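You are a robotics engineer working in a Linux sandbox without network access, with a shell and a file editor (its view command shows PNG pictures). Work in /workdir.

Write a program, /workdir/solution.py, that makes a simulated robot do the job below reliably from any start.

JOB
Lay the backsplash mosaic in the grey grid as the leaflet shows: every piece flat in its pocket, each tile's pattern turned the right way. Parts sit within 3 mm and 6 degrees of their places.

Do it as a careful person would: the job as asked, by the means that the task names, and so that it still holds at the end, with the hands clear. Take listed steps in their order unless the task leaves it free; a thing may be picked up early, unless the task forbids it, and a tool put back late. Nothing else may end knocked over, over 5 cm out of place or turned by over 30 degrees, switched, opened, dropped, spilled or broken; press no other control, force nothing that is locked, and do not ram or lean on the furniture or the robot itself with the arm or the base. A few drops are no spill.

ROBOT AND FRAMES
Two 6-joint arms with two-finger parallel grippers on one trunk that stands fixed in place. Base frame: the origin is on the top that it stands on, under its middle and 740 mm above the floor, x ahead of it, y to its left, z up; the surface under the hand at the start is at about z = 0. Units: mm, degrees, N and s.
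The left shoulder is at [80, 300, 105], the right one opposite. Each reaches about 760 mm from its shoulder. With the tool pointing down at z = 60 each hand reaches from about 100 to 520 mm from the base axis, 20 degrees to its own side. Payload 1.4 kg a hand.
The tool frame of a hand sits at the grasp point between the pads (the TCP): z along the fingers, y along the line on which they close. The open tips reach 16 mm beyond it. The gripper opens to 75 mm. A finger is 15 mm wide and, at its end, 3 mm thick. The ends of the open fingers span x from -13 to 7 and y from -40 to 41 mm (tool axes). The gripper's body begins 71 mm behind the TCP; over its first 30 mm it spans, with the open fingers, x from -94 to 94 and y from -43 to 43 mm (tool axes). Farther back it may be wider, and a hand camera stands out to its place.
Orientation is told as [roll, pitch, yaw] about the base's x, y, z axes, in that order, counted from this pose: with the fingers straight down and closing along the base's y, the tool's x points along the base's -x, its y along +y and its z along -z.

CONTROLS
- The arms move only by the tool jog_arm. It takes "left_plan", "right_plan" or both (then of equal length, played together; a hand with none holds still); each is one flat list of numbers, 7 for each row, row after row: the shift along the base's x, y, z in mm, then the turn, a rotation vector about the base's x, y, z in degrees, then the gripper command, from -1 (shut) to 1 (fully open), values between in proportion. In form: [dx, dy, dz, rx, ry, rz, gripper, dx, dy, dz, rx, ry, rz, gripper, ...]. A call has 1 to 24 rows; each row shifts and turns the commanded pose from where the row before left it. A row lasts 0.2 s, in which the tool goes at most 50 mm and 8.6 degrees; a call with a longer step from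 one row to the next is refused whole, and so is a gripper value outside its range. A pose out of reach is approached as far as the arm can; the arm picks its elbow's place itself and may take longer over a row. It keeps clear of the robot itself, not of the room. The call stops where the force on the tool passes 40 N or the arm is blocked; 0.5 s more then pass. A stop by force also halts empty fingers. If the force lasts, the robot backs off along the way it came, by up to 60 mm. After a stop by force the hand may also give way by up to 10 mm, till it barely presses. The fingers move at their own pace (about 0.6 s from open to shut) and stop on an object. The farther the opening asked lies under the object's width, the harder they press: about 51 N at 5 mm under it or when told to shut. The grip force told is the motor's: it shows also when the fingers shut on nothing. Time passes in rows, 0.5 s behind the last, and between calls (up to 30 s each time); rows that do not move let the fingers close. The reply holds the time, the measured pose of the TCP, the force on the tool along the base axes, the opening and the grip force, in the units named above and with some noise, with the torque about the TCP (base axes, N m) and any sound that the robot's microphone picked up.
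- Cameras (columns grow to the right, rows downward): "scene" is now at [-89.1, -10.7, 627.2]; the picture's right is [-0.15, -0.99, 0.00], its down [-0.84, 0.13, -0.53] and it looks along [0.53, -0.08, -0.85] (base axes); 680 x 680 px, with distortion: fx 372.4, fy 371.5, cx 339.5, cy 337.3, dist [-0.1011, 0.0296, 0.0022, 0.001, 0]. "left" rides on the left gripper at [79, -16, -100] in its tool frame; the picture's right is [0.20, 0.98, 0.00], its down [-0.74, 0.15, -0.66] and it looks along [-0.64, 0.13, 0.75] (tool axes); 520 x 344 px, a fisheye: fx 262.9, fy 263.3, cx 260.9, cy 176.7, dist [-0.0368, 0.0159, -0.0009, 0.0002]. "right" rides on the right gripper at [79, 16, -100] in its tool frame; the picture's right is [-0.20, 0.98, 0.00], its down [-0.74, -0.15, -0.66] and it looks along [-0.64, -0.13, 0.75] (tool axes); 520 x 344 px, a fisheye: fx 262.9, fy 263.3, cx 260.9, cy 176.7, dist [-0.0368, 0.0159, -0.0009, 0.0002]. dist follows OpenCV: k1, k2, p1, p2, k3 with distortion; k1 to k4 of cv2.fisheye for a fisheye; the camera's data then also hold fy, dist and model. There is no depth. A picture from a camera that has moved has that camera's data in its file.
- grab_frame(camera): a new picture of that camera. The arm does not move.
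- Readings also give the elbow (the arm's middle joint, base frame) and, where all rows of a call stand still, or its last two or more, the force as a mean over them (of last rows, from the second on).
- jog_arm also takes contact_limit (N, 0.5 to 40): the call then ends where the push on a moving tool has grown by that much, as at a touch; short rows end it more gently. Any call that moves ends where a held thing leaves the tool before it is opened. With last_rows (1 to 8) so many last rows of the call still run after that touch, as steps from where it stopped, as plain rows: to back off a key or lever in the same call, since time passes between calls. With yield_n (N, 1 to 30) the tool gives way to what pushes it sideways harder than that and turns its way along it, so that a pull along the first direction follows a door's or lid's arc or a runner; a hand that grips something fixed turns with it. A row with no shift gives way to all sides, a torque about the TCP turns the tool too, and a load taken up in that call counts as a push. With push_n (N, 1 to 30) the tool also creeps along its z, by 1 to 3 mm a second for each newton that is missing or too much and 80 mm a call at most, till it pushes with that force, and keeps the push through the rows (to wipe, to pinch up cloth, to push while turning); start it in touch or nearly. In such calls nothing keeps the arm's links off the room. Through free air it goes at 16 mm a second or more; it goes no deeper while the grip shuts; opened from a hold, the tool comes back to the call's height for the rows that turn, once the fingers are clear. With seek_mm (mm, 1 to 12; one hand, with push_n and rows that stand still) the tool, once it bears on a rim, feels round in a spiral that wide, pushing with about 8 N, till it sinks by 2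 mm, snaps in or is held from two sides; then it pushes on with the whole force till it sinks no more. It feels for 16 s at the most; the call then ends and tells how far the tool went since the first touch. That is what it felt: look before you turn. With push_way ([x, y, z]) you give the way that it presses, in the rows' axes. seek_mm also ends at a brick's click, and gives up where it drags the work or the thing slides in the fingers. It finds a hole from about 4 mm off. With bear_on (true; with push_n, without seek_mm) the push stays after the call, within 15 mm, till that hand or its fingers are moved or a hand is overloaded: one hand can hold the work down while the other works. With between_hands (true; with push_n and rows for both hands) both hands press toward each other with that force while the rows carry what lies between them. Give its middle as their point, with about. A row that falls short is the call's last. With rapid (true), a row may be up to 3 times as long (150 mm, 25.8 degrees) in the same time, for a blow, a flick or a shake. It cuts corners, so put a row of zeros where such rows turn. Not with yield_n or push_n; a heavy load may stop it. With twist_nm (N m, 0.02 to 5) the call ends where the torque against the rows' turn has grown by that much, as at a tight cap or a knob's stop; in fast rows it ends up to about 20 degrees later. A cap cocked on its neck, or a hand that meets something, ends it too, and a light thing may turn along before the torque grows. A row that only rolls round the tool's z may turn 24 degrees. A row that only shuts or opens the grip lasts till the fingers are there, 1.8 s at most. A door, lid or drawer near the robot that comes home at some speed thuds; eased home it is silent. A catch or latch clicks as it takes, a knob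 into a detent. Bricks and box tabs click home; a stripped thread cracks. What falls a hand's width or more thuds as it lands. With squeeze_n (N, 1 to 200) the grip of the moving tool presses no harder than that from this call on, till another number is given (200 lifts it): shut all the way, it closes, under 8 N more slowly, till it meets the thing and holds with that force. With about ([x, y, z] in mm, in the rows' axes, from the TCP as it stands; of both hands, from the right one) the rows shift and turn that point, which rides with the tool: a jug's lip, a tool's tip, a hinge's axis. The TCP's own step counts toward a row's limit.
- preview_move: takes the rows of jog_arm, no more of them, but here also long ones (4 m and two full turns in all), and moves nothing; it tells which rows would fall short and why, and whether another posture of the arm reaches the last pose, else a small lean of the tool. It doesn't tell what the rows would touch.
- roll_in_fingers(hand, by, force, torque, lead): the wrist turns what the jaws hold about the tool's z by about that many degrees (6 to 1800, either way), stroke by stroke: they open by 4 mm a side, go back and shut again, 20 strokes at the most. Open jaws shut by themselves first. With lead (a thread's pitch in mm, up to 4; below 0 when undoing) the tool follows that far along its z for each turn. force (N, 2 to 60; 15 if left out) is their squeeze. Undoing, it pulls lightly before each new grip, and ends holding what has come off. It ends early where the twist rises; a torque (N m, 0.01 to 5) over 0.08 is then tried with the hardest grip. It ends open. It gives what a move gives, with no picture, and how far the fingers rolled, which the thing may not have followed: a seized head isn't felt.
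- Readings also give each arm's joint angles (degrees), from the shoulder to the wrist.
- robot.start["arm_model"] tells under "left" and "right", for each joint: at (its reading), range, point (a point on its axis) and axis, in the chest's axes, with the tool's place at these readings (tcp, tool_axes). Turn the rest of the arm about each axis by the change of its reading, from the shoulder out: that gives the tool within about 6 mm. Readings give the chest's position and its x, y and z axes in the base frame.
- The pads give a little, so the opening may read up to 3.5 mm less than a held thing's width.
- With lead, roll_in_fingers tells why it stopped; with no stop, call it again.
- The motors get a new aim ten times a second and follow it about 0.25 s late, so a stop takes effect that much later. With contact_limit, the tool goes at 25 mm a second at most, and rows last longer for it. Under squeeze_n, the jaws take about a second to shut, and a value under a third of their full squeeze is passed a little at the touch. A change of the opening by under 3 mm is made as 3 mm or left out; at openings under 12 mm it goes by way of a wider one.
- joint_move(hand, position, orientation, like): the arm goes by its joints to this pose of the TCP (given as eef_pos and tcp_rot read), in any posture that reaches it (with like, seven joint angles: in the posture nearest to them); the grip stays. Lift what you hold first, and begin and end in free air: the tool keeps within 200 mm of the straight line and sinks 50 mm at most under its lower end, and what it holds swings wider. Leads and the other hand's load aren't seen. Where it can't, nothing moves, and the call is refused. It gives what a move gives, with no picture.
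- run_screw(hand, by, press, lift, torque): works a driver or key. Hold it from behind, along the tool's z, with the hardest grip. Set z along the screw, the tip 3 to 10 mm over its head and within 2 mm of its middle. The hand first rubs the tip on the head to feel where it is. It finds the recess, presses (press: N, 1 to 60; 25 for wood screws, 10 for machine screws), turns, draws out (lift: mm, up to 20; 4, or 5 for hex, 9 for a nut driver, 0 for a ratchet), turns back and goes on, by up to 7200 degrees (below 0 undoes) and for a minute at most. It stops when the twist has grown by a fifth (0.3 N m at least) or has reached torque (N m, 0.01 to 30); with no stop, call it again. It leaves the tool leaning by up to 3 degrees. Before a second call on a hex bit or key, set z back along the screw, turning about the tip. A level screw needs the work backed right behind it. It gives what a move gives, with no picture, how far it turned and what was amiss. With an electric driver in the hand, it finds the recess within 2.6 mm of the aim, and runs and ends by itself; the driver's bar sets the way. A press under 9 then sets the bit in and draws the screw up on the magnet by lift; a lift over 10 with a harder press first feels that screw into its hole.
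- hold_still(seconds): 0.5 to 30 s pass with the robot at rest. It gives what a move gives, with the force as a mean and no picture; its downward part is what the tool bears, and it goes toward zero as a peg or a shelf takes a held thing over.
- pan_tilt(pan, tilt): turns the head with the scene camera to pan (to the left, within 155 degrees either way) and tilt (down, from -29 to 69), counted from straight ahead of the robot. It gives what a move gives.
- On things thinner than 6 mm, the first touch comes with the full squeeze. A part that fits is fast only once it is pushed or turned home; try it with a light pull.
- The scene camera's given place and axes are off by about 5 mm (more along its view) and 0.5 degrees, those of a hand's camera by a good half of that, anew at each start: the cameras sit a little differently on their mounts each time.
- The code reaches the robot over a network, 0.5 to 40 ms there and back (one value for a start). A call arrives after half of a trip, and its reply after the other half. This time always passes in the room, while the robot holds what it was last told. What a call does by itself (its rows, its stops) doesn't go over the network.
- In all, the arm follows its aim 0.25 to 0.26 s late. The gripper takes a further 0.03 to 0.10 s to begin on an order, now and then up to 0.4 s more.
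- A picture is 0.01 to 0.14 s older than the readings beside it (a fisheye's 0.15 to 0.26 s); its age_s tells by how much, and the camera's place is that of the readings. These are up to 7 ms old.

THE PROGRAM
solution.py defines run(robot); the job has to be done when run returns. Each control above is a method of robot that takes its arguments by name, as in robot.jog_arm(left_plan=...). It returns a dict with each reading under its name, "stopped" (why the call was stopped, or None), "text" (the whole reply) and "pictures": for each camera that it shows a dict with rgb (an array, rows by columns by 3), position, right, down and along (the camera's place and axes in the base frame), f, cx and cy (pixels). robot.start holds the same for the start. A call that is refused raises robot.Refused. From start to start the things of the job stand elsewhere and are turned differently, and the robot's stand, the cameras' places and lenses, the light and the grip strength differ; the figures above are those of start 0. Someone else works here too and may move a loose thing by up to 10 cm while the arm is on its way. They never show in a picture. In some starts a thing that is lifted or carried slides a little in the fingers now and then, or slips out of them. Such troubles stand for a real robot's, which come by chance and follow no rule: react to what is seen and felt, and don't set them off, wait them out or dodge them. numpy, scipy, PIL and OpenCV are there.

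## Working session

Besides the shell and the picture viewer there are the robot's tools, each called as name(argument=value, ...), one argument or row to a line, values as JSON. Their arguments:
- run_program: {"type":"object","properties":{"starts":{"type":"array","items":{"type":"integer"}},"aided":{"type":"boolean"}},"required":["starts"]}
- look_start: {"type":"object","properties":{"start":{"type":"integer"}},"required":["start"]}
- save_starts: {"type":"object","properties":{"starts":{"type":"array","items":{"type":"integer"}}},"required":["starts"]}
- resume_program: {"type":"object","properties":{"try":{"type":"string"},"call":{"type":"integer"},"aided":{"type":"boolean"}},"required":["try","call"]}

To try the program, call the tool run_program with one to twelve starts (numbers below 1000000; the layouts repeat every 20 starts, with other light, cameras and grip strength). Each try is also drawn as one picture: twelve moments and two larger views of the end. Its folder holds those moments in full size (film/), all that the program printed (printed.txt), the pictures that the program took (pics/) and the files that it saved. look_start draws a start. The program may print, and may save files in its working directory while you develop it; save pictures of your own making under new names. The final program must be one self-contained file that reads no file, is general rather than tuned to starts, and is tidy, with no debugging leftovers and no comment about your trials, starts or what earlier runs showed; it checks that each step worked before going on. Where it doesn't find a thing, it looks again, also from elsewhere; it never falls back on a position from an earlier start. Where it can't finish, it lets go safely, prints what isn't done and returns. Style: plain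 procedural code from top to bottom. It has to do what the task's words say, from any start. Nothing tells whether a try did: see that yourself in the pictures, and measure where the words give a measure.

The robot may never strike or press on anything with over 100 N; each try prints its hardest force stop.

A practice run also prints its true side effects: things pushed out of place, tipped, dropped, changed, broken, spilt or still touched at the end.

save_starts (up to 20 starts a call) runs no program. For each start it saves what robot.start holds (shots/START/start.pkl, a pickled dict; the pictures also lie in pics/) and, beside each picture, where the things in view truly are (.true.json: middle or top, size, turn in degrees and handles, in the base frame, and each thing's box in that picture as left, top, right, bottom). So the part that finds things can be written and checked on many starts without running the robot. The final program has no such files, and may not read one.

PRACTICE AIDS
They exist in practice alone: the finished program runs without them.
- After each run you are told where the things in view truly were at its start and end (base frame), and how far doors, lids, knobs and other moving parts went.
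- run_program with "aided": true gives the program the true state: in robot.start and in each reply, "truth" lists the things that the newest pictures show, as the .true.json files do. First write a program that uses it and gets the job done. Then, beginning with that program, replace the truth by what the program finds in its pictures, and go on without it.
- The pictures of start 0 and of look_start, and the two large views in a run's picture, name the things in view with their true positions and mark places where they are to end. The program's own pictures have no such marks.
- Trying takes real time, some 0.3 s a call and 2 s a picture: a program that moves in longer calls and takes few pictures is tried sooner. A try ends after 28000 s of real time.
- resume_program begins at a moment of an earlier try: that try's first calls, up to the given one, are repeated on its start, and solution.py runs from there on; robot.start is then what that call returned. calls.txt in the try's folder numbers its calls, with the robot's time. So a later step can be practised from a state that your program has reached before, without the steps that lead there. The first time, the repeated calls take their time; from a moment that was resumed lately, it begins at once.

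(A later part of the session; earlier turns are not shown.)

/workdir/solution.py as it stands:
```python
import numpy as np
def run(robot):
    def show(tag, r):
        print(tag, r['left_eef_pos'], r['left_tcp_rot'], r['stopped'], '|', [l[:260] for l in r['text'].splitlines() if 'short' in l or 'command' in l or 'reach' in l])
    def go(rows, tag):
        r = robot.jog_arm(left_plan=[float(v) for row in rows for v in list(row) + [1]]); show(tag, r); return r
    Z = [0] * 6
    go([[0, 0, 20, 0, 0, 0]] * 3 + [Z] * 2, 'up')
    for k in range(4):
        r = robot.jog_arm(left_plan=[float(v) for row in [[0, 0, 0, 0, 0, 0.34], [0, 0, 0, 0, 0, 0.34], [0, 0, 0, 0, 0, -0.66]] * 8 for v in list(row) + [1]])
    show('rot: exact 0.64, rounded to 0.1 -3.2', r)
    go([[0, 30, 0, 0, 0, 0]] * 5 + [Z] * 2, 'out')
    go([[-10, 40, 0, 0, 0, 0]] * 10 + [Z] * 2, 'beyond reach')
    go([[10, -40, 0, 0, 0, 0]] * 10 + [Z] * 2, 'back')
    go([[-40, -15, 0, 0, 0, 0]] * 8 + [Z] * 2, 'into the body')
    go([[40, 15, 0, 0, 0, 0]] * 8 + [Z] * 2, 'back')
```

```bash
cd /workdir && cat src/c_arm.py && cat dev/debug_head.py dev/build.py
```

```text
# ---------------------------------------------------------------- the arms

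def make_arm(start, name):
    """An arm's state. Its errors are: 7 links by 6, sag and slack of 6 joints, and 6 that hold only locally."""
    model, chest = start['arm_model'][name], np.array(start['chest position'])
    home = pose_with_axes(chest + model['tcp'], model['tool_axes'])
    axes = unit(np.array(model['axis'])[JOINTS])
    sigmas = np.r_[8, 8, 8, 1.5, 1.5, 1.5, np.tile([2, 2, 2, 1.5, 1.5, 1.5], 6), [1] * 6, [0.06] * 6, [0] * 6]
    arm = dict(name=name, side=1 if name == 'left' else -1, home=home, axes=axes,
               points=np.vstack([chest + np.array(model['point'])[JOINTS], home[:3, 3]]),
               at=np.array(model['at'])[JOINTS], limits=np.array(model['range'])[JOINTS],
               senses=np.sign([axes[0, 2], -axes[5] @ home[:3, 2]]), covariance=spread(*sigmas),
               play=np.zeros(6), bias=np.zeros(6), opening=OPEN, held=None, mount=None, parked=False, ready=False)
    arm['limits'][2, 0] += 12
    set_errors(arm, np.r_[np.zeros(48), [0.08] * 6, np.zeros(6)])
    take_readings(arm, start)
    arm['aim'] = arm['q_seen'] = arm['q']
    return arm


def set_errors(arm, errors):
    links = errors[:42].reshape(7, 6) + np.outer(np.arange(7) == 6, errors[54:])
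    arm['errors'], arm['links'] = errors, [motion_about(p, e) for p, e in zip(arm['points'], links)]


def chain(arm, q, links=(np.eye(4),) * 7):
    """The tool's pose at these joint angles, and how it changes with the joints and with the links' errors."""
    turns = Rotation.from_rotvec(arm['axes'] * np.radians(q - arm['at'])[:, None]).as_matrix()
    joints = np.tile(np.eye(4), (6, 1, 1))
    joints[:, :3, :3] = turns
    joints[:, :3, 3] = arm['points'][:6] - np.einsum('kij,kj->ki', turns, arm['points'][:6])
    frames = [links[0]]
    for joint, link in zip(joints, links[1:]):
        frames.append(frames[-1] @ joint @ link)
    pose, frames = frames[-1] @ arm['home'], np.array(frames)
    axes = frames[:, :3, :3].transpose(0, 2, 1)
    levers = pose[:3, 3] - np.einsum('kij,kj->ki', frames[:, :3, :3], arm['points']) - frames[:, :3, 3]
    by_links = np.zeros((7, 6, 6))
    by_links[:, :3, :3] = by_links[:, 3:, 3:] = axes
    by_links[:, 3:, :3] = np.radians(np.cross(axes, levers[:, None]))
    by_joints = np.einsum('kij,ki->jk', by_links[:6, 3:], arm['axes'])
    return pose, by_joints, by_links.reshape(42, 6).T


def true_chain(arm, q, play=np.zeros(6)):
    """Like chain, for the arm as calibrated; the last part is how the pose changes with all the errors."""
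    load, errors = chain(arm, q)[1][2] / 5, arm['errors']
    pose, by_joints, by_links = chain(arm, q + errors[42:48] * load - errors[48:54] * play, arm['links'])
    return pose, by_joints, np.c_[by_links, by_joints * load, -by_joints * play, by_links[:, 36:]]


def tool_pose(arm):
    return true_chain(arm, arm['q'], arm['play'])[0]


def solve(arm, goal, q=None, model=true_chain):
    """The joint angles for a pose of the tool, or None."""
    if q is None:
        x, y = goal[:2, 3] - arm['points'][0, :2]
        bearing = np.degrees(np.arctan2(y, x))
        roll = wrapped(np.degrees(np.arctan2(-goal[0, 1], goal[1, 1])) - bearing)
        q = np.array([bearing * arm['senses'][0], 25, 80, 70, 90, roll * arm['senses'][1]])
    for _ in range(15):
        pose, by_joints, _ = model(arm, q)
        error = difference(goal, pose)
        if np.abs(error).max() < 0.01:
            return q
        step = np.linalg.solve(by_joints.T @ by_joints + 1e-4 * np.eye(6), by_joints.T @ error)
        q = q + step * min(1, 25 / np.abs(step).max())
    return None


def take_readings(arm, reply):
    """Note where the arm stands. The pose is told more finely than the joint angles, so they are taken from it."""
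    name = arm['name']
    pose = pose_of(reply[name + '_eef_pos'])
    pose[:3, :3] = Rotation.from_euler('xyz', reply[name + '_tcp_rot'], degrees=True).as_matrix() @ DOWN
    coarse = np.array(reply[name + '_joint angles'])[JOINTS]
    fine = solve(arm, pose, coarse, chain)
    arm['q'], arm['gap'] = coarse if fine is None else fine, reply[name + '_finger_gap']


def rows_through(arm, aims):
    """The rows of a jog that lead from the arm's present aim through these joint angles."""
    poses = [chain(arm, q)[0] for q in [arm['aim']] + list(aims)]
    grip = 2 * arm['opening'] / OPEN - 1
    return [[*map(float, difference(b, a)), float(grip)] for a, b in zip(poses, poses[1:])]


def jog(job, arm, aims, rest):
    """Command these joint angles and rest for some rows. False if the arm was stopped or fell short."""
    steps = [arm['aim']]
    for q, row in zip(aims, rows_through(arm, aims)):
        count = int(max(np.linalg.norm(row[:3]) / 30, np.linalg.norm(row[3:6]) / 7)) + 1
        steps += list(np.linspace(steps[-1], q, count + 1)[1:])
    steps += [steps[-1]] * rest
    for first in range(1, len(steps), 24):
        part, before = steps[first:first + 24], arm['q']
        reply = job['robot'].jog_arm(**{arm['name'] + '_plan': sum(rows_through(arm, part), [])})
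        take_readings(arm, reply)
        arrived = not reply['stopped'] and np.abs(part[-1] - arm['q']).max() < 5
        note_jog(arm, before, part, reply, arrived)  # DEBUG
        # The slack in each joint lies to the side that the joint last came from.
        for q in part if arrived else ():
            follower = np.clip(before, q - 1.5 * LAG, q + 1.5 * LAG)
            arm['play'], before = np.clip(arm['play'] + (follower - before) / 0.1, -1, 1), follower
        arm['play'] = np.clip(arm['play'] + (arm['q'] - before) / 0.3, -1, 1)
        arm['aim'], arm['parked'] = part[-1] if arrived else arm['q'], False
        if not arrived:
            break
    if arm['held']:
        arm['held']['pose'] = tool_pose(arm) @ inverse(arm['held']['grip'])
    return arrived


def corners_of(kind):
    """A piece's four lower corners, in its own frame."""
    return np.array([(i / 2, j / 2, -1) for i in (-1, 1) for j in (-1, 1)]) * SIZE[kind]


def intrusion(job, tool, gap, held=None):
    """How far the hand reaches into the room that is kept free round the leaflet. Only fingers may pass beside it."""
    if len(job['things']) < 2:
        return -np.inf
    to_leaflet, slim = inverse(job['things'][1]['pose']) @ tool, np.vstack(finger_hulls(gap))
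    bulky = np.vstack([HAND_CORNERS, apply(inverse(held['grip']), corners_of(held['kind'])) if held else HAND_CORNERS])
    _, y, z = apply(to_leaflet, slim).T
    return max(8 - apply(to_leaflet, bulky)[:, 2].min(), 4 + np.minimum(-z, LEAFLET[1] - np.abs(y)).max())


def strain(job, arm, tool, gap):
    """How awkward a pose of the tool is for the arm: infinite if it is out of reach or too near the leaflet."""
    if np.linalg.norm(tool[:2, 3] - arm['points'][0, :2]) > 620 or apply(tool, HAND_CORNERS)[:, 2].min() < 40:
        return np.inf
    crowding = max(0, intrusion(job, tool, gap))
    q = solve(arm, tool) if crowding < 12 else None
    if q is None:
        return np.inf
    room = np.minimum(q - arm['limits'][:, 0], arm['limits'][:, 1] - q)
    return np.sum((np.array([10, 10, 30, 6, 10, 10]) / room) ** 2) + 3 * crowding if room.min() > 3 else np.inf


def route(job, arm, goal):
    """Joint angles, row by row, that swing the tool round the arm's foot to the goal; None if there are none."""
    here, end, foot = tool_pose(arm), solve(arm, goal), np.r_[arm['points'][0, :2], 0]
    if end is None:
        return None
    swing = (end - arm['q'])[[0, 5]] @ arm['senses']
    rest = difference(pose_of(turn=(0, 0, -swing)) @ goal, here)[3:]
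    polar = [np.array([np.arctan2(y, x), np.hypot(x, y), z]) for x, y, z in (here[:3, 3] - foot, goal[:3, 3] - foot)]
    span = max(np.linalg.norm(goal[:3, 3] - here[:3, 3]) / 20, (here[2, 3] - goal[2, 3]) / 8,
               (abs(swing) + np.linalg.norm(rest)) / 5.5)
    count, path = int(np.ceil(span + 0.7)), [arm['q']]
    for share in np.arange(1, count) / count:
        share -= 0.07 * np.sin(2 * np.pi * share)
        angle, radius, height = polar[0] + share * (polar[1] - polar[0])
        pose = pose_of(turn=(0, 0, share * swing)) @ pose_of(turn=share * rest) @ here
        pose[:3, 3] = foot + (radius * np.cos(angle), radius * np.sin(angle), height)
        if np.linalg.norm(polar[1][:2] - polar[0][:2]) > 10 or abs(swing) > 10:
            dodge = 1.2 * intrusion(job, pose, arm['opening'], arm['held'])
            pose[0, 3] -= np.clip(dodge, 0, 12 * min(len(path), count - len(path)))
        q = solve(arm, pose, path[-1])
        path.append(path[-1] + (end - path[-1]) / (count + 1 - len(path)) if q is None else q)
    return list(np.clip(path[1:] + [end], arm['limits'][:, 0] + 1, arm['limits'][:, 1] - 1))


def move(job, arm, goal, opening=None, rest=0):
    """Take the tool to a pose, to within a millimetre or two."""
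    arm['opening'] = arm['opening'] if opening is None else opening
    path = route(job, arm, goal)
    if path is None:
        return False
    last_leg = path[-1] - ([arm['q']] * 3 + path)[-4]
    lead = arm['bias'] * 0.5 + np.clip(last_leg / 0.3, -1, 1) * LAG
    return jog(job, arm, [q + lead for q in path], rest)


def settle(job, arm, goal, within):
    """Come down onto a pose close by; False if something is in the way.

    The joints always come from the same side, so that friction always costs the same.
    """
    q = solve(arm, goal, arm['q'])
    if q is None:
        return False
    by_joints = chain(arm, q)[1]
    up = np.linalg.solve(by_joints, (0, 0, 4, 0, 0, 0))
    way = -np.sign(up)
    # The foot and the wrist come from opposite sides, so that the tool hardly strays sideways.
    way[[0, 4, 5]] = 1, -np.sign(by_joints[:3, 0] @ by_joints[:3, 4]), 1
    back = -way * np.maximum(np.abs(up), 2.5 * LAG + 0.25)
    high = 0
    for attempt in range(10):
        aim = q + way * (LAG + arm['errors'][48:54]) + arm['bias']
        if not jog(job, arm, [aim + share * back for share in (1, 1, 0.6, 0.25, 0)], 2):
            return False
        arm['play'] = way
        error = difference(goal, tool_pose(arm))
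        note_settle(arm, q, way, error)  # DEBUG
        high = high + 1 if error[2] < -2 else 0
        if high > 1 or error[2] < -3.5:
            jog(job, arm, [aim + back], 1)
            return False
        step = np.clip(np.linalg.solve(by_joints, error), -0.4, 0.4)
        arm['bias'] = np.clip(arm['bias'] + (0.4 + 0.3 / (1 + attempt)) * step, -1, 1)
        if np.abs(error / (1, 1, 1.8, 1.2, 1.2, 0.9)).max() < within * (1 + 0.08 * attempt):
            break
    return True


def set_fingers(job, arm, opening):
    arm['opening'] = opening
    return jog(job, arm, [arm['aim']], 2)


def pointing_down(place, yaw, lean=0):
    """A pose of the tool. With a positive lean the fingers point ahead, to the camera's side."""
    pose = level_pose(place, yaw) @ pose_of(turn=(0, lean, 0))
    pose[:3, :3] = pose[:3, :3] @ DOWN
    return pose


def rise(job, arm, height):
    """Lift the tool straight up to at least this height."""
    here = tool_pose(arm)
    return here[2, 3] > height - 3 or move(job, arm, raised(here, height - here[2, 3]))


def park(job, arm):
    """Swing the arm out to its own side, clear of the work and of the head's view."""
    yaw = 110 * arm['side']
    place = apply(level_pose(arm['points'][0] * (1, 1, 0), yaw), (300, 0, 170))
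    for height in (100, 140):
        if not arm['parked']:
            rise(job, arm, height)
            arm['parked'] = move(job, arm, pointing_down(place, yaw, -20), OPEN)


def make_room(job, arm):
    for other in job['arms']:
        if other is not arm:
            park(job, other)


def take_picture(job, camera):
    view = view_of(job['robot'].grab_frame(camera=camera)['pictures'][camera])
    job['shots'] = view['number'] = job.get('shots', 0) + 1  # DEBUG
    return view


def landmarks(job):
    """The indices of the grid and of the pieces that lie in it."""
    return [i for i, thing in enumerate(job['things']) if i == 0 or thing.get('pocket')]


def look(job, arm):
    """A picture of the hand's camera, after which the arm's calibration is renewed on what shows of the grid."""
    view = take_picture(job, arm['name'])
    mask_hand(view, arm['mount'], arm['gap'])
    view['located'] = recalibrate(job, arm, view, 0.65) or recalibrate(job, arm, view, 0.7, 3)
    if arm['held']:
        arm['held']['pose'] = tool_pose(arm) @ inverse(arm['held']['grip'])
    return view


def recalibrate(job, arm, view, needed, doubt=0):
    """One step of a Kalman filter on the arm's errors. Sets the view's pose; False if the grid wasn't made out."""
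    kept = np.r_[np.ones(54), [0.9 * np.exp(-np.abs(arm['q'] - arm['q_seen']).max() / 8)] * 6]
    set_errors(arm, arm['errors'] * kept)
    local = np.r_[np.zeros(54), [0.7] * 3, [0.15] * 3]
    arm['covariance'] = arm['covariance'] * np.outer(kept, kept) + spread(*local * np.sqrt(1 - kept ** 2))
    arm['q_seen'], covariance = arm['q'], arm['covariance'] + spread(*2 * doubt * local)
    pose, _, by_errors = true_chain(arm, arm['q'], arm['play'])
    view['pose'], expected = pose @ arm['mount'], by_errors @ covariance @ by_errors.T
    sigma = np.sqrt(np.diag(expected))
    reaches = [r for r in (40, 28, 18, 10) if r < 4 * sigma[:3].max() + 8 * sigma[3:].max()] + [6, 3, 2]
    best = None
    for x, y in ((0, 0), (1, 1), (1, -1), (-1, 1), (-1, -1)):
        start = 1.3 * sigma * (x, y, 0, 0, 0, 0)
        fit = align_things([view], job['things'], landmarks(job), pose[:3, 3], expected, reaches, start)
        if fit and fit['count'] > 70 and (not best or fit['share'] > best['share']):
            best = fit
        if not fit or fit['share'] > 0.85 or len(reaches) == 3:
            break
    note('grid', view, best or fit, job, arm)  # DEBUG
    if not best or best['share'] < needed:
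        return False
    gain = covariance @ by_errors.T @ np.linalg.inv(expected)
    arm['covariance'] = covariance - gain @ (expected - best['covariance']) @ gain.T
    for _ in range(3):
        set_errors(arm, arm['errors'] + gain @ difference(inverse(best['motion']) @ pose, tool_pose(arm)))
    view['pose'] = tool_pose(arm) @ arm['mount']
    return True


def calibrate(job, arm):
    """Look at the grid from several sides; find the camera's place on the hand and the arm's errors."""
    grid, side, shots = job['things'][0]['pose'], arm['side'], []
    stations = ((0, 20, 115, 0, -10), (-30, 70, 90, -45, -5), (20, 90, 95, -90, -15), (50, 40, 85, 10, -15),
                (-50, 0, 80, -20, 0), (-10, 60, 100, 40, -5), (0, 100, 110, -60, -20), (-40, 100, 100, 0, -10))
    make_room(job, arm)
    for x, y, z, yaw, lean in stations:
        place = apply(grid, (x, side * y, 0)) * (1, 1, 0) + (0, 0, z)
        poses = [pointing_down(place + (0, side * out, 0), side * yaw, lean) for out in range(0, 151, 30)]
        poses = [pose for pose in poses if strain(job, arm, pose, OPEN) < 12]
        if poses and len(shots) < 6 and move(job, arm, poses[0], OPEN, 3):
            shots.append((take_picture(job, arm['name']), arm['q'], arm['play']))
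    if len(shots) < 3:
        return False
    view, q, _ = shots[0]
    nominal = inverse(chain(arm, q)[0]) @ view['pose']
    steady = dict(view, image=np.median([shot[0]['image'] for shot in shots], axis=0))
    mounts = (find_mount(picture, nominal) for picture in [steady] + [shot[0] for shot in shots])
    arm['mount'] = next((mount for mount in mounts if mount is not None), nominal)
    # A view that was matched wrongly makes the others fail, so each is tried as the first.
    trials = []
    for first in range(len(shots)):
        trial, left = dict(arm), shots[first:] + shots[:first]
        for shot in left * 2:
            view, trial['q'], trial['play'] = shot
            mask_hand(view, arm['mount'], OPEN)
            if any(shot is other for other in left) and recalibrate(job, trial, view, 0.8):
                left = [other for other in left if other is not shot]
        trials.append((len(left), first, trial))
        if not left:
            break
    unmatched, _, trial = min(trials)
    arm.update(trial, q=arm['q'], play=arm['play'])
    print('calibrated', arm['name'], [t[0] for t in trials], len(shots), difference(arm['mount'], nominal))  # DEBUG
    return len(shots) - unmatched >= 3



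import pickle, time, traceback
np.set_printoptions(precision=2, suppress=True, linewidth=190)
NOTES, JOGS, JOB = [], [], {}
def setup_test(job):
    pass
def begin_notes(job):
    JOB['job'] = job; job['time'] = 0
def note(tag, view, fit, job=None, arm=None):
    rec = dict(tag=tag, view={k: v for k, v in view.items() if k not in ('rgb', 'image', 'clear')}, fit=fit)
    if job:
        rec['things'] = [dict(kind=t['kind'], pose=t['pose'], pocket=bool(t.get('pocket'))) for t in job['things']]
    if arm:
        rec['arm'] = {k: v for k, v in arm.items() if k in ('name', 'q', 'play', 'gap', 'mount', 'errors')}
    if fit:
        rec['fit'] = dict(fit, edges={k: v.astype(np.float32) for k, v in fit['edges'].items() if k in ('pixels', 'normal', 'offset', 'rest', 'strength', 'owner', 'trust')})
    NOTES.append(rec)
    if tag in ('grid', 'mount', 'head'):
        print('     #%d' % view.get('number', -1), tag, fit and (round(float(fit['share']), 2), fit['count']), fit and fit['x'])
def note_jog(arm, before, part, reply, arrived):
    arm['force'] = reply[arm['name'] + '_ft_force']; JOB['job']['time'] = reply['time_s']
    JOGS.append(dict(arm=arm['name'], before=before, aim0=arm['aim'], aims=np.array(part), q=arm['q'], gap=arm['gap'], opening=arm['opening'], force=arm['force'], t=reply['time_s'], held=bool(arm['held']), stopped=reply['stopped']))
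    if not arrived:
        print('   STOP', reply['stopped'], part[-1] - arm['q'], tool_pose(arm)[:3, 3], arm['gap'], arm['force'])
    for line in reply['text'].splitlines():
        if 'sound' in line.lower() or 'heard' in line.lower():
            print('   SOUND', line[:200])
def note_settle(arm, q, way, error):
    JOGS[-1].update(goal=q, way=way, error=error, bias=arm['bias'])
    print('      settle', error, arm['bias'])
_run = run
_print = print
LOG = open('log.txt', 'w')
def print(*a):
    _print(*a, file=LOG, flush=True)
def run(robot):
    t = time.time(); c = time.process_time()
    try:
        _run(robot)
    except SystemExit:
        pass
    except Exception:
        print(traceback.format_exc()); _print(traceback.format_exc()[-600:])
    _print('real', round(time.time() - t), 'cpu', round(time.process_time() - c), 'empty', [i for i, p in enumerate(JOB['job'].get('pockets', [])) if not p['piece'] and not SKIP(i)])
    pickle.dump(NOTES, open('notes.pkl', 'wb')); pickle.dump(JOGS, open('jogs.pkl', 'wb'))
import glob,sys,re
src=''.join(open(f).read() for f in sorted(glob.glob('/workdir/src/[a-y]_*.py')))
if sys.argv[1]=='clean':
    src=''.join(l for l in src.splitlines(True) if '# DEBUG' not in l)
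else:
    src+=open('/workdir/dev/debug_head.py').read()+'SKIP=lambda i:False\nOFFSETS=[]\n'+'\n'.join(sys.argv[2:])+'\n'
compile(src,'x','exec');open('/workdir/solution.py','w').write(src)
```

```bash
cd /workdir && cat src/d_job.py
```

```text
# ---------------------------------------------------------------- finding the things

def pieces(job):
    return job['things'][2:]


def loose(job, kind=None):
    return [piece for piece in pieces(job) if not piece['pocket'] and kind in (None, piece['kind'])]


def others(job, piece):
    return [thing for thing in job['things'] if thing is not piece]


def missing(job, kind):
    return sum(p['kind'] == kind for p in job['pockets']) - sum(p['kind'] == kind for p in pieces(job))


def give_up_on(job, piece):
    """Forget a piece that isn't where it seemed to be, and distrust that place."""
    job['doubts'].append((piece['kind'], piece['pose'][:2, 3]))
    job['things'] = others(job, piece)


def footprint(kind):
    return (np.mgrid[-0.4:0.5:0.2, -0.4:0.5:0.2, -1:0].reshape(3, -1).T * SIZE[kind])


def overlap(a, b):
    """The larger of the shares by which two pieces cover each other, seen from above."""
    def covered(one, other):
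        points = apply(inverse(other['pose']) @ one['pose'], footprint(one['kind']))
        return np.mean((np.abs(points[:, :2]) < np.array(SIZE[other['kind']][:2]) / 2 + 3).all(1))

    return max(covered(a, b), covered(b, a))


def head_views(job):
    """Pictures of the head's camera: first as it stood at the start, then turned to either side."""
    make_room(job, None)
    pan, tilt = job['robot'].start['head pan, tilt']
    for turn in (0, -25, 25):
        job['robot'].pan_tilt(pan=pan + turn, tilt=tilt)
        job['robot'].hold_still(seconds=0.5)
        view = take_picture(job, 'scene')
        if job['things']:
            fit = align_things([view], job['things'], landmarks(job), view['pose'][:3, 3],
                               spread(6, 6, 6, 0.6, 0.6, 0.6), (8, 5, 3, 2))
            note('head', view, fit, job)  # DEBUG
            if fit and fit['share'] > 0.6:
                view['pose'] = inverse(fit['motion']) @ view['pose']
        yield view


def hand_views(job):
    """Pictures of the hands' cameras from all over the board."""
    for arm in (arm for arm in job['arms'] if arm['ready']):
        make_room(job, arm)
        rise(job, arm, 120)
        for x, y in ((-90, 450), (90, 450), (90, 250), (-90, 250), (-90, 50), (90, 50)):
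            place = apply(job['things'][0]['pose'], (x, y * arm['side'], 120 - FLOOR))
            poses = [pointing_down(place, yaw, -20) for yaw in range(-90, 91, 30)]
            pose = min(poses, key=lambda pose: strain(job, arm, pose, OPEN))
            if strain(job, arm, pose, OPEN) < 12 and move(job, arm, pose, OPEN, 2):
                yield look(job, arm)


def find_grid(job):
    """Find the grid and the leaflet that leans behind it."""
    for view in head_views(job):
        for score, pose in search(view, 'grid', np.array([300, 0, FLOOR]), 300)[:1]:
            fit = align_things([view], [dict(kind='grid', pose=pose)], [0], pose[:3, 3],
                               spread(8, 8, 8, 0.3, 0.3, 3), (5, 3, 2, 2))
            if score < 0.6 or not fit or fit['share'] < 0.6:
                continue
            # The camera's place is least sure along its view; the grid's known height settles it.
            seen, along = fit['motion'] @ pose, view['pose'][:3, 2]
            grid = level_pose(seen[:3, 3] + along * (FLOOR - seen[2, 3]) / along[2], yaw_of(seen))
            view['pose'], leaflets = grid @ inverse(seen) @ view['pose'], []
            for y in range(-120, 121, 40):
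                foot = grid @ pose_of((BOARD_OUTSIDE[0] + 15, y, -FLOOR), (0, -LEAFLET_TILT, 0))
                guess = foot @ pose_of((LEAFLET[0], 0, 0))
                fit = align_things([view], [dict(kind='leaflet', pose=guess)], [0], guess[:3, 3],
                                   spread(20, 30, 0.1, 0.1, 0.1, 2), (14, 8, 4, 3, 2))
                leaflets += [(fit['share'], fit['motion'] @ guess)] if fit else []
            share, leaflet = max(leaflets, key=lambda match: match[0], default=(0, None))
            print('grid', grid[:3, 3], yaw_of(grid), 'leaflet', share, apply(inverse(grid) @ leaflet, (-150, 0, 0)))  # DEBUG
            if share > 0.3:
                job['things'] = [dict(kind='grid', pose=grid), dict(kind='leaflet', pose=leaflet)]
                return True
    return False


def collect(job, view):
    """Add those of the missing pieces that show in this picture."""
    grid, leaflet = job['things'][:2]
    eye, found = view['pose'][:3, 3], []
    for kind in (kind for kind in SIZE if missing(job, kind)):
        top = (BOARD if kind == 'corner' else STAND) + SIZE[kind][2] - FLOOR
        for centre in ((x, y, top) for x in (-150, 30, 210) for y in range(-450, 451, 180)):
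            for score, pose in search(view, kind, apply(grid['pose'], centre), 92):
                place = apply(inverse(grid['pose']), pose[:3, 3])
                doubts = sum(k == kind and np.linalg.norm(p - pose[:2, 3]) < 20 for k, p in job['doubts'])
                doubts += trace(eye, unit(pose[None, :3, 3] - eye), [leaflet])[0][0] == 0
                doubts += np.max(np.abs(place[:2]) - BOARD_OUTSIDE) > 40
                if kind == 'corner' and np.max(np.abs(place[:2]) - BOARD_OUTSIDE) > 2:
                    pose[:3, 3] += (pose[:3, 3] - eye) * BOARD / (eye[2] - pose[2, 3])
                found.append((score - 0.1 * doubts, dict(kind=kind, pose=pose, pocket=None, failed=[])))
    for score, piece in sorted(found, key=lambda match: -match[0]):
        clash = any(overlap(piece, p) > (0.3 if not p['pocket'] or COLOUR[p['kind']] == COLOUR[piece['kind']] else 0.9)
                    for p in pieces(job))
        if score > 0.55 and missing(job, piece['kind']) and not clash:
            job['things'].append(piece)
            print('  survey', piece['kind'], round(score, 2), piece['pose'][:2, 3].round(), round(yaw_of(piece['pose'])))  # DEBUG


def survey(job, kinds):
    """Look for the missing pieces of these kinds: with the head's camera, then with those of the hands."""
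    for views in (head_views, hand_views):
        for view in views(job):
            collect(job, view)
            if not any(missing(job, kind) for kind in kinds):
                return


def refine(job, view, piece, pose, covariance, reaches):
    """Align a piece on its edges from this pose on. Gives its pose and the share of its edges that were found."""
    things = others(job, piece) + [dict(piece, pose=pose)]
    fit = align_things([view], things, [len(things) - 1], pose[:3, 3], covariance, reaches)
    note(piece['kind'], view, fit, job)  # DEBUG
    return (fit['motion'] @ pose, fit['share']) if fit else (pose, 0)


def put_on_ground(job, view, piece, pose):
    """A piece's distance is the least sure part of its pose: if it lies about level on something, that settles it."""
    kind, eye = piece['kind'], view['pose'][:3, 3]
    choices = []
    for level in (0, BOARD, FLOOR) + (() if kind == 'corner' else (STAND,)):
        lift = level + SIZE[kind][2] - pose[2, 3]
        flat = level_pose(pose[:3, 3] + (pose[:3, 3] - eye) * lift / (pose[2, 3] - eye[2]), yaw_of(pose))
        under = np.median(heights_under(apply(flat, footprint(kind)), others(job, piece)))
        if abs(under - (BOARD if level == STAND else level)) < 1:
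            choices.append((abs(lift), level, flat))
    lift, _, flat = min(choices, default=(np.inf, 0, None))
    if lift > (3 if kind in TILES else 7) or tilt_of(pose) > (3 if kind in TILES else 6):
        return None
    return refine(job, view, piece, flat, spread(2, 2, 0.7, 0.3, 0.3, 2), (3, 2, 2))


def locate(job, view, piece):
    """Find a loose piece in a picture of the hand, at or near where it was last seen."""
    kind, was = piece['kind'], piece['pose']
    twins = [p for p in pieces(job) if p is not piece and COLOUR[p['kind']] == COLOUR[kind]]
    matches = [(score - 0.001 * np.linalg.norm(pose[:3, 3] - was[:3, 3]), pose)
               for score, pose in search(view, kind, was[:3, 3], 115)
               if all(overlap(dict(piece, pose=pose), twin) < 0.7 for twin in twins)]
    for score, guess in sorted(matches, key=lambda match: -match[0])[:3]:
        fits = [refine(job, view, piece, guess, spread(6, 6, 6, tilt, tilt, 8), (10, 6, 4, 3, 2, 2)) for tilt in (1.5, 8)]
        pose, share = fits[1] if fits[1][1] > fits[0][1] + 0.08 else fits[0]
        grounded = put_on_ground(job, view, piece, pose)
        print('   locate', kind, round(score, 2), round(share, 2), difference(pose, was), pose[2, 3].round(1), grounded and (round(grounded[1], 2), grounded[0][2, 3].round(1)))  # DEBUG
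        if grounded and grounded[1] > share - 0.1:
            pose, share = grounded
        if score > 0.4 and share > 0.5 and score + share > 1.2:
            turn = yaw_of(inverse(was) @ pose)
            piece['pose'] = pose @ level_pose((0, 0, 0), wrapped(turn, SYMMETRY[kind]) - turn)
            return True
    return False


# ---------------------------------------------------------------- choosing piece, arm and grip

def wide(kind):
    """The opening at which the fingers leave a piece in full view."""
    return SIZE[kind][1] + 27


def grip_of(kind, yaw, lean):
    """The tool's pose in a piece's frame. The tips take only its top, and a strip so that one end stays in view."""
    depth = (4.0 if kind in TILES else 6.0) - 3.2 * abs(np.sin(np.radians(lean)))
    along = SIZE[kind][0] / 2 - 55 if kind in STRIPS else 0
    return pointing_down(apply(level_pose((0, 0, -depth), yaw), (along, 0, 0)), yaw, lean) @ pose_of(-np.array(TIP))


def finger_room(tool, least, most, things):
    """The least height of the fingers above these things while they move between two openings."""
    points = [(x, side * (gap / 2 + out), z) for side in (-1, 1) for gap in np.linspace(least, most, 4)
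              for back, thick, z in ((-8, 4.5, 16), (-15, 6, 6)) for x in np.linspace(back, 7, 5) for out in (1, thick)]
    points = apply(tool, points)
    return np.min(points[:, 2] - heights_under(points, things))


def approach_opening(job, piece, tool):
    """The opening with which the fingers pass down beside a piece, or None if others stand too close."""
    width, things = SIZE[piece['kind']][1], others(job, piece)
    return next((width + air for air in (14, 8, 4) if finger_room(tool, width, width + air + 2, things) > 0), None)


def release_height(job, piece, tool):
    """How far above this pose the tool has to stay for its fingers to open clear of the neighbours."""
    width = SIZE[piece['kind']][1]
    return max(0, 1 - finger_room(tool, width, width + 8, others(job, piece)))


def grip_costs(job, thing, picking):
    """The cost of each grip (arm, lean, yaw) on a loose piece, or on one in its pocket."""
    kind, costs = thing['kind'], {}
    for yaw in (0, 180) if kind in STRIPS else (0, 90, 180, 270):
        for lean in (0, -7, 7, -14, 14, -22, 22, -30, 30):
            tool = thing['pose'] @ grip_of(kind, yaw, lean)
            if picking:
                opening = approach_opening(job, thing, tool)
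                extra = np.inf if opening is None else 0.5 * (SIZE[kind][1] + 14 - opening)
            else:
                extra = 0.3 * release_height(job, thing, tool)
            for arm in (arm for arm in job['arms'] if arm['ready']):
                cost = extra + (lean / 10) ** 2
                for height, gap in ((0, SIZE[kind][1] + 14), (14, wide(kind)), (HOVER, wide(kind))):
                    cost += 0.7 * strain(job, arm, raised(tool, height), gap) if cost < np.inf else 0
                if cost < np.inf:
                    costs[arm['name'], lean, yaw] = cost
    return costs


def in_grid(job, piece):
    points = apply(inverse(job['things'][0]['pose']) @ piece['pose'], footprint(piece['kind']))
    return (np.abs(points[:, :2]) < GRID_OUTSIDE).all(1).any()


def plans_for(job, pocket):
    """Ways to fill a pocket, best first, with the piece that suits it when all of its kind are shared out."""
    kind = pocket['kind']
    candidates = loose(job, kind)
    pockets = [pocket] + [p for p in job['pockets'] if p['kind'] == kind and not p['piece'] and p is not pocket]
    picks = [grip_costs(job, piece, True) for piece in candidates]
    drops = [grip_costs(job, p, False) for p in pockets]

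    def pairings(pick, drop):
        return sorted((a + b, name, lean, yaw, turned - yaw) for (name, lean, yaw), a in pick.items()
                      for (name2, lean2, turned), b in drop.items()
                      if (name, lean) == (name2, lean2) and (turned - yaw) % SYMMETRY[kind] == 0)

    table = [[pairings(pick, drop) for pick in picks] for drop in drops]
    costs = np.array([[min(ways[0][0], 200) if ways else 300 for ways in row] for row in table])
    plans = []
    for index, piece in enumerate(candidates):
        rest = np.delete(costs[1:], index, axis=1)
        later = rest[linear_sum_assignment(rest)].sum() + 3 * len(piece['failed']) - 1000 * in_grid(job, piece)
        plans += [dict(cost=cost + later + 6 * piece['failed'].count((name, yaw)), piece=piece, key=(name, yaw),
                       arm=next(arm for arm in job['arms'] if arm['name'] == name),
                       tag=(name, lean, yaw, turn, round(float(cost), 1)),  # DEBUG
                       grip=grip_of(kind, yaw, lean), target=pocket['pose'] @ level_pose((0, 0, 0), turn))
                  for cost, name, lean, yaw, turn in table[0][index]]
    return sorted(plans, key=lambda plan: plan['cost'])


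def allowed(job, plan):
    """Ask the robot whether it can stand at the plan's poses without meeting itself."""
    arm = plan['arm']
    make_room(job, arm)
    for pose in (plan['piece']['pose'] @ plan['grip'], plan['target'] @ plan['grip']):
        above, down = solve(arm, raised(pose, HOVER)), solve(arm, pose)
        keys = list(np.linspace(arm['aim'], above, 13)[1:]) + [down]
        text = job['robot'].preview_move(**{arm['name'] + '_plan': sum(rows_through(arm, keys), [])})['text']
        if 'fall short' in text:
            print('   preview', plan['tag'], text[:200])  # DEBUG
            return False
    return True


# ---------------------------------------------------------------- handling a piece

def holds(arm, piece):
    return abs(arm['gap'] + 1.5 - SIZE[piece['kind']][1]) < 4


def see_in_hand(job, arm, view):
    """Measure how the held piece sits between the fingers. False if it is gone or can't be made out."""
    piece, tool = arm['held'], tool_pose(arm)
    if not holds(arm, piece):
        return False
    axes, was, fits = np.kron(np.eye(2), tool[:3, :3]), inverse(piece['taken']), []
    slides = [(0, 0)] + [(x, pitch) for x in (0, -8, 8) for pitch in (0, -12, 12)]
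    for index, (x, pitch) in enumerate(slides):
        guess = tool @ motion_about(np.array(TIP), np.array([x, 0, 0, 0, pitch, 0])) @ was
        sigmas = spread(4, 0.4, 1.5, 1, 8, 0.7) if index else spread(1.5, 0.4, 0.8, 1, 2, 0.7)
        fits.append(refine(job, view, piece, guess, axes @ sigmas @ axes.T, (12, 8, 6, 4, 2, 2)[2 * (not index):]))
        if fits[-1][1] > 0.8:
            break
    pose, share = max(fits, key=lambda fit: fit[1])
    print('   hand', len(fits), round(share, 2), difference(inverse(tool) @ pose, was), 'gap', arm['gap'])  # DEBUG
    if share < 0.55:
        return False
    piece['pose'], piece['grip'] = pose, inverse(pose) @ tool
    if share > fits[0][1]:
        piece['taken'] = piece['grip']
    return True


def carry_pose(piece, tool):
    """This pose of the tool, raised or lowered so that its load passes over everything on the board."""
    return raised(tool, CARRY - apply(tool @ inverse(piece['grip']), corners_of(piece['kind']))[:, 2].min())


def pick(job, arm, piece, grip):
    """Take a piece and lift it. False if it wasn't where it was thought to be, or didn't come along."""
    kind, was = piece['kind'], piece['pose']
    hover = raised(was @ grip, max(HOVER, CARRY + 30 - (was @ grip)[2, 3]))
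    rise(job, arm, CARRY + 25)
    if not move(job, arm, hover, wide(kind), 1):
        return False
    if not locate(job, look(job, arm), piece):
        give_up_on(job, piece)
        return False
    change = difference(piece['pose'], was)
    if np.linalg.norm(change[:2]) > 20 or np.linalg.norm(change[3:]) > 10:
        return False
    opening = approach_opening(job, piece, piece['pose'] @ grip)
    if opening is None or not move(job, arm, raised(piece['pose'] @ grip, 14), rest=2):
        return False
    pose, share = refine(job, look(job, arm), piece, piece['pose'], spread(2, 2, 1, 0.7, 0.7, 2), (6, 4, 2, 2))
    print('   close', round(share, 2), difference(pose, piece['pose']), pose[:3, 3], round(tilt_of(pose), 1))  # DEBUG
    if share < 0.5:
        return False
    piece['pose'], arm['opening'] = pose, opening
    if not settle(job, arm, pose @ grip, 0.6):
        return False
    set_fingers(job, arm, 0)
    if not holds(arm, piece):
        print('   empty', arm['gap'])  # DEBUG
        set_fingers(job, arm, opening)
        return False
    # The pads centre and square the piece; along them it stays as it lay.
    off = difference(inverse(tool_pose(arm)) @ pose, inverse(grip))
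    in_hand = motion_about(inverse(grip)[:3, 3], off * (1, 0, 1, 0, 1, 0)) @ inverse(grip)
    arm['held'], piece['grip'], piece['taken'], piece['home'] = piece, inverse(in_hand), inverse(in_hand), pose
    return move(job, arm, carry_pose(piece, tool_pose(arm)))


def miss_of(kind, pose, target):
    """How far a piece's lower corners lie from their places in the pocket: along it, across it and above it."""
    return apply(inverse(target) @ pose, corners_of(kind)) - corners_of(kind)


def play_used(kind, pose, target):
    """The share of the pocket's play that a piece at this pose takes up."""
    play = (1.4, 1.4) if kind in TILES else (1.4, 2.2) if kind in STRIPS else (2.2, 2.2)
    return np.max(np.abs(miss_of(kind, pose, target)[:, :2]) / play)


def place(job, arm, target):
    """Lower the held piece into its pocket, steering by the camera, and let go. False if that couldn't be done."""
    piece = arm['held']
    kind = piece['kind']
    target = target @ pose_of(OFFSETS.pop(0)) if OFFSETS else target  # DEBUG
    if not move(job, arm, carry_pose(piece, target @ piece['grip']), rest=1):
        return False
    if not see_in_hand(job, arm, look(job, arm)) or strain(job, arm, target @ piece['grip'], arm['gap']) == np.inf:
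        return False
    over = 21 if kind == 'corner' else 15
    if not (move(job, arm, raised(target @ piece['grip'], over), rest=2) and see_in_hand(job, arm, look(job, arm))):
        return False
    for attempt in range(7):
        height = max(5, release_height(job, piece, target @ piece['grip']))
        came_down = settle(job, arm, raised(target @ piece['grip'], height), 0.45 if kind in TILES else 0.55)
        view = look(job, arm)
        if not see_in_hand(job, arm, view):
            return False
        miss = miss_of(kind, piece['pose'], target); print('   servo', came_down, view['located'], miss[:, :2].mean(0), np.abs(miss[:, :2]).max(0), miss[:, 2], round(height, 1))  # DEBUG
        if came_down and view['located'] and play_used(kind, piece['pose'], target) < 0.5 + 0.05 * attempt:
            arm['held'] = None
            set_fingers(job, arm, SIZE[kind][1] + 4)
            return True
    return False


def put_back(job, arm):
    """Set the held piece down where it was taken."""
    piece = arm['held']
    tool = piece['home'] @ piece['grip']
    for goal in (carry_pose(piece, tool_pose(arm)), carry_pose(piece, tool), raised(tool, 8), raised(tool, 1)):
        if not (holds(arm, piece) and move(job, arm, goal, rest=1)):
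            break
    arm['held'] = None
    set_fingers(job, arm, SIZE[piece['kind']][1] + 6)


def find_fallen(job, arm):
    """Look under the hand for the piece that has left it."""
    piece, arm['held'] = arm['held'], None
    print('   FALLEN', piece['pose'][:3, 3], arm['gap'])  # DEBUG
    piece['pose'] = level_pose(np.r_[piece['pose'][:2, 3], FLOOR + SIZE[piece['kind']][2]], yaw_of(piece['pose']))
    here = tool_pose(arm)
    move(job, arm, raised(here, max(0, CARRY + 35 - here[2, 3])), OPEN, 4)
    if not locate(job, look(job, arm), piece):
        job['things'] = others(job, piece)


def lies_flat(job, arm, piece, target, grip):
    """Look at a piece that was let go over its pocket. True if it has dropped in."""
    kind = piece['kind']
    move(job, arm, raised(tool_pose(arm), 8))
    move(job, arm, raised(target @ grip, 22), wide(kind), 2)
    piece['pose'] = target
    view = look(job, arm)
    pose, share = refine(job, view, piece, target, spread(2, 2, 1.5, 3, 3, 2), (8, 5, 3, 2, 2))
    flat, flat_share = refine(job, view, piece, target, spread(2, 2, 0.01, 0.01, 0.01, 2), (6, 4, 2, 2))
    used = play_used(kind, flat, target)
    seated = flat_share > max(0.6, share - 0.1) and used < 1.25 and tilt_of(pose) < (2.2 if kind in TILES else 5)
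    print('   SEAT', seated, round(share, 2), difference(pose, target), 'flat', round(flat_share, 2), difference(flat, target)[[0, 1, 5]], round(used, 2))  # DEBUG
    piece['pose'] = flat if seated else pose
    return seated


def rub_home(job, arm, piece, target, grip):
    """Press the fingertips on a tile that rides on a rib, and slide it in circles until it drops in."""
    tips = apply(grip, TIP)
    touch = target @ pose_of(-tips * (0, 0, 1) + (0, 0, 6.5 * np.hypot(grip[2, 0], grip[2, 1]))) @ grip
    off = (piece['pose'] - target)[:3, 3] * (1, 1, 0)
    if not move(job, arm, raised(pose_of(off) @ touch, 8), 22, 2):
        return
    first = np.arctan2(-off[1], -off[0])
    shifts = [off + (0, 0, 3), off, off + (0, 0, -2), (0, 0, -2)]
    shifts += [(radius * np.cos(first + angle), radius * np.sin(first + angle), -2)
               for angle, radius in zip(np.linspace(0, 4 * np.pi, 17), np.r_[[5] * 9, np.linspace(4.5, 0, 8)])]
    aims = [solve(arm, pose_of(shift) @ touch, arm['q']) for shift in shifts]
    if all(aim is not None for aim in aims):
        jog(job, arm, [aim + 0.5 * arm['bias'] for aim in aims], 1)
        print('   rubbed', difference(tool_pose(arm), touch), arm['force'])  # DEBUG


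def seat(job, arm, piece, target, grip):
    """Check that a piece lies flat in its pocket, and help it there if it doesn't."""
    for _ in range(3):
        if lies_flat(job, arm, piece, target, grip):
            return True
        if piece['kind'] not in TILES or play_used(piece['kind'], piece['pose'], target) > 6:
            return False
        rub_home(job, arm, piece, target, grip)
    return lies_flat(job, arm, piece, target, grip)


def fill(job, pocket):
    """One attempt to fill a pocket."""
    kind = pocket['kind']
    if not loose(job, kind):
        survey(job, [kind])
    plan = next((plan for plan in plans_for(job, pocket)[:20] if allowed(job, plan)), None)
    if plan is None:
        print('NO PLAN', pocket['name'])  # DEBUG
        for piece in loose(job, kind):
            give_up_on(job, piece)
        return
    arm, piece = plan['arm'], plan['piece']
    print(pocket['name'], plan['tag'], piece['pose'][:2, 3].round(), 't', job['time'], '#', job['shots'])  # DEBUG
    if pick(job, arm, piece, plan['grip']) and place(job, arm, plan['target']):
        if seat(job, arm, piece, plan['target'], plan['grip']):
            piece['pocket'], pocket['piece'] = pocket, piece
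            return
    print('   FAILED')  # DEBUG
    piece['failed'].append(plan['key'])
    if arm['held'] and holds(arm, piece):
        put_back(job, arm)
    elif arm['held']:
        find_fallen(job, arm)


def run(robot):
    job = dict(robot=robot, arms=[make_arm(robot.start, name) for name in ('left', 'right')], things=[], doubts=[])
    begin_notes(job)  # DEBUG
    if not find_grid(job):
        print('Not done: the grid was not found.')
        return
    grid = job['things'][0]['pose']
    job['pockets'] = [dict(kind=kind, name=f'{kind} piece at ({x}, {y})', piece=None,
                           pose=grid @ level_pose((x, y, SIZE[kind][2]), yaw))
                      for step in STEPS for kind, x, y, yaw in step]
    survey(job, SIZE)
    setup_test(job)  # DEBUG
    for arm in job['arms']:
        arm['ready'] = calibrate(job, arm)
    for pocket in job['pockets']:
        if SKIP([p is pocket for p in job['pockets']].index(True)): continue  # DEBUG
        for _ in range(6):
            if not pocket['piece']:
                fill(job, pocket)
    make_room(job, None)
```

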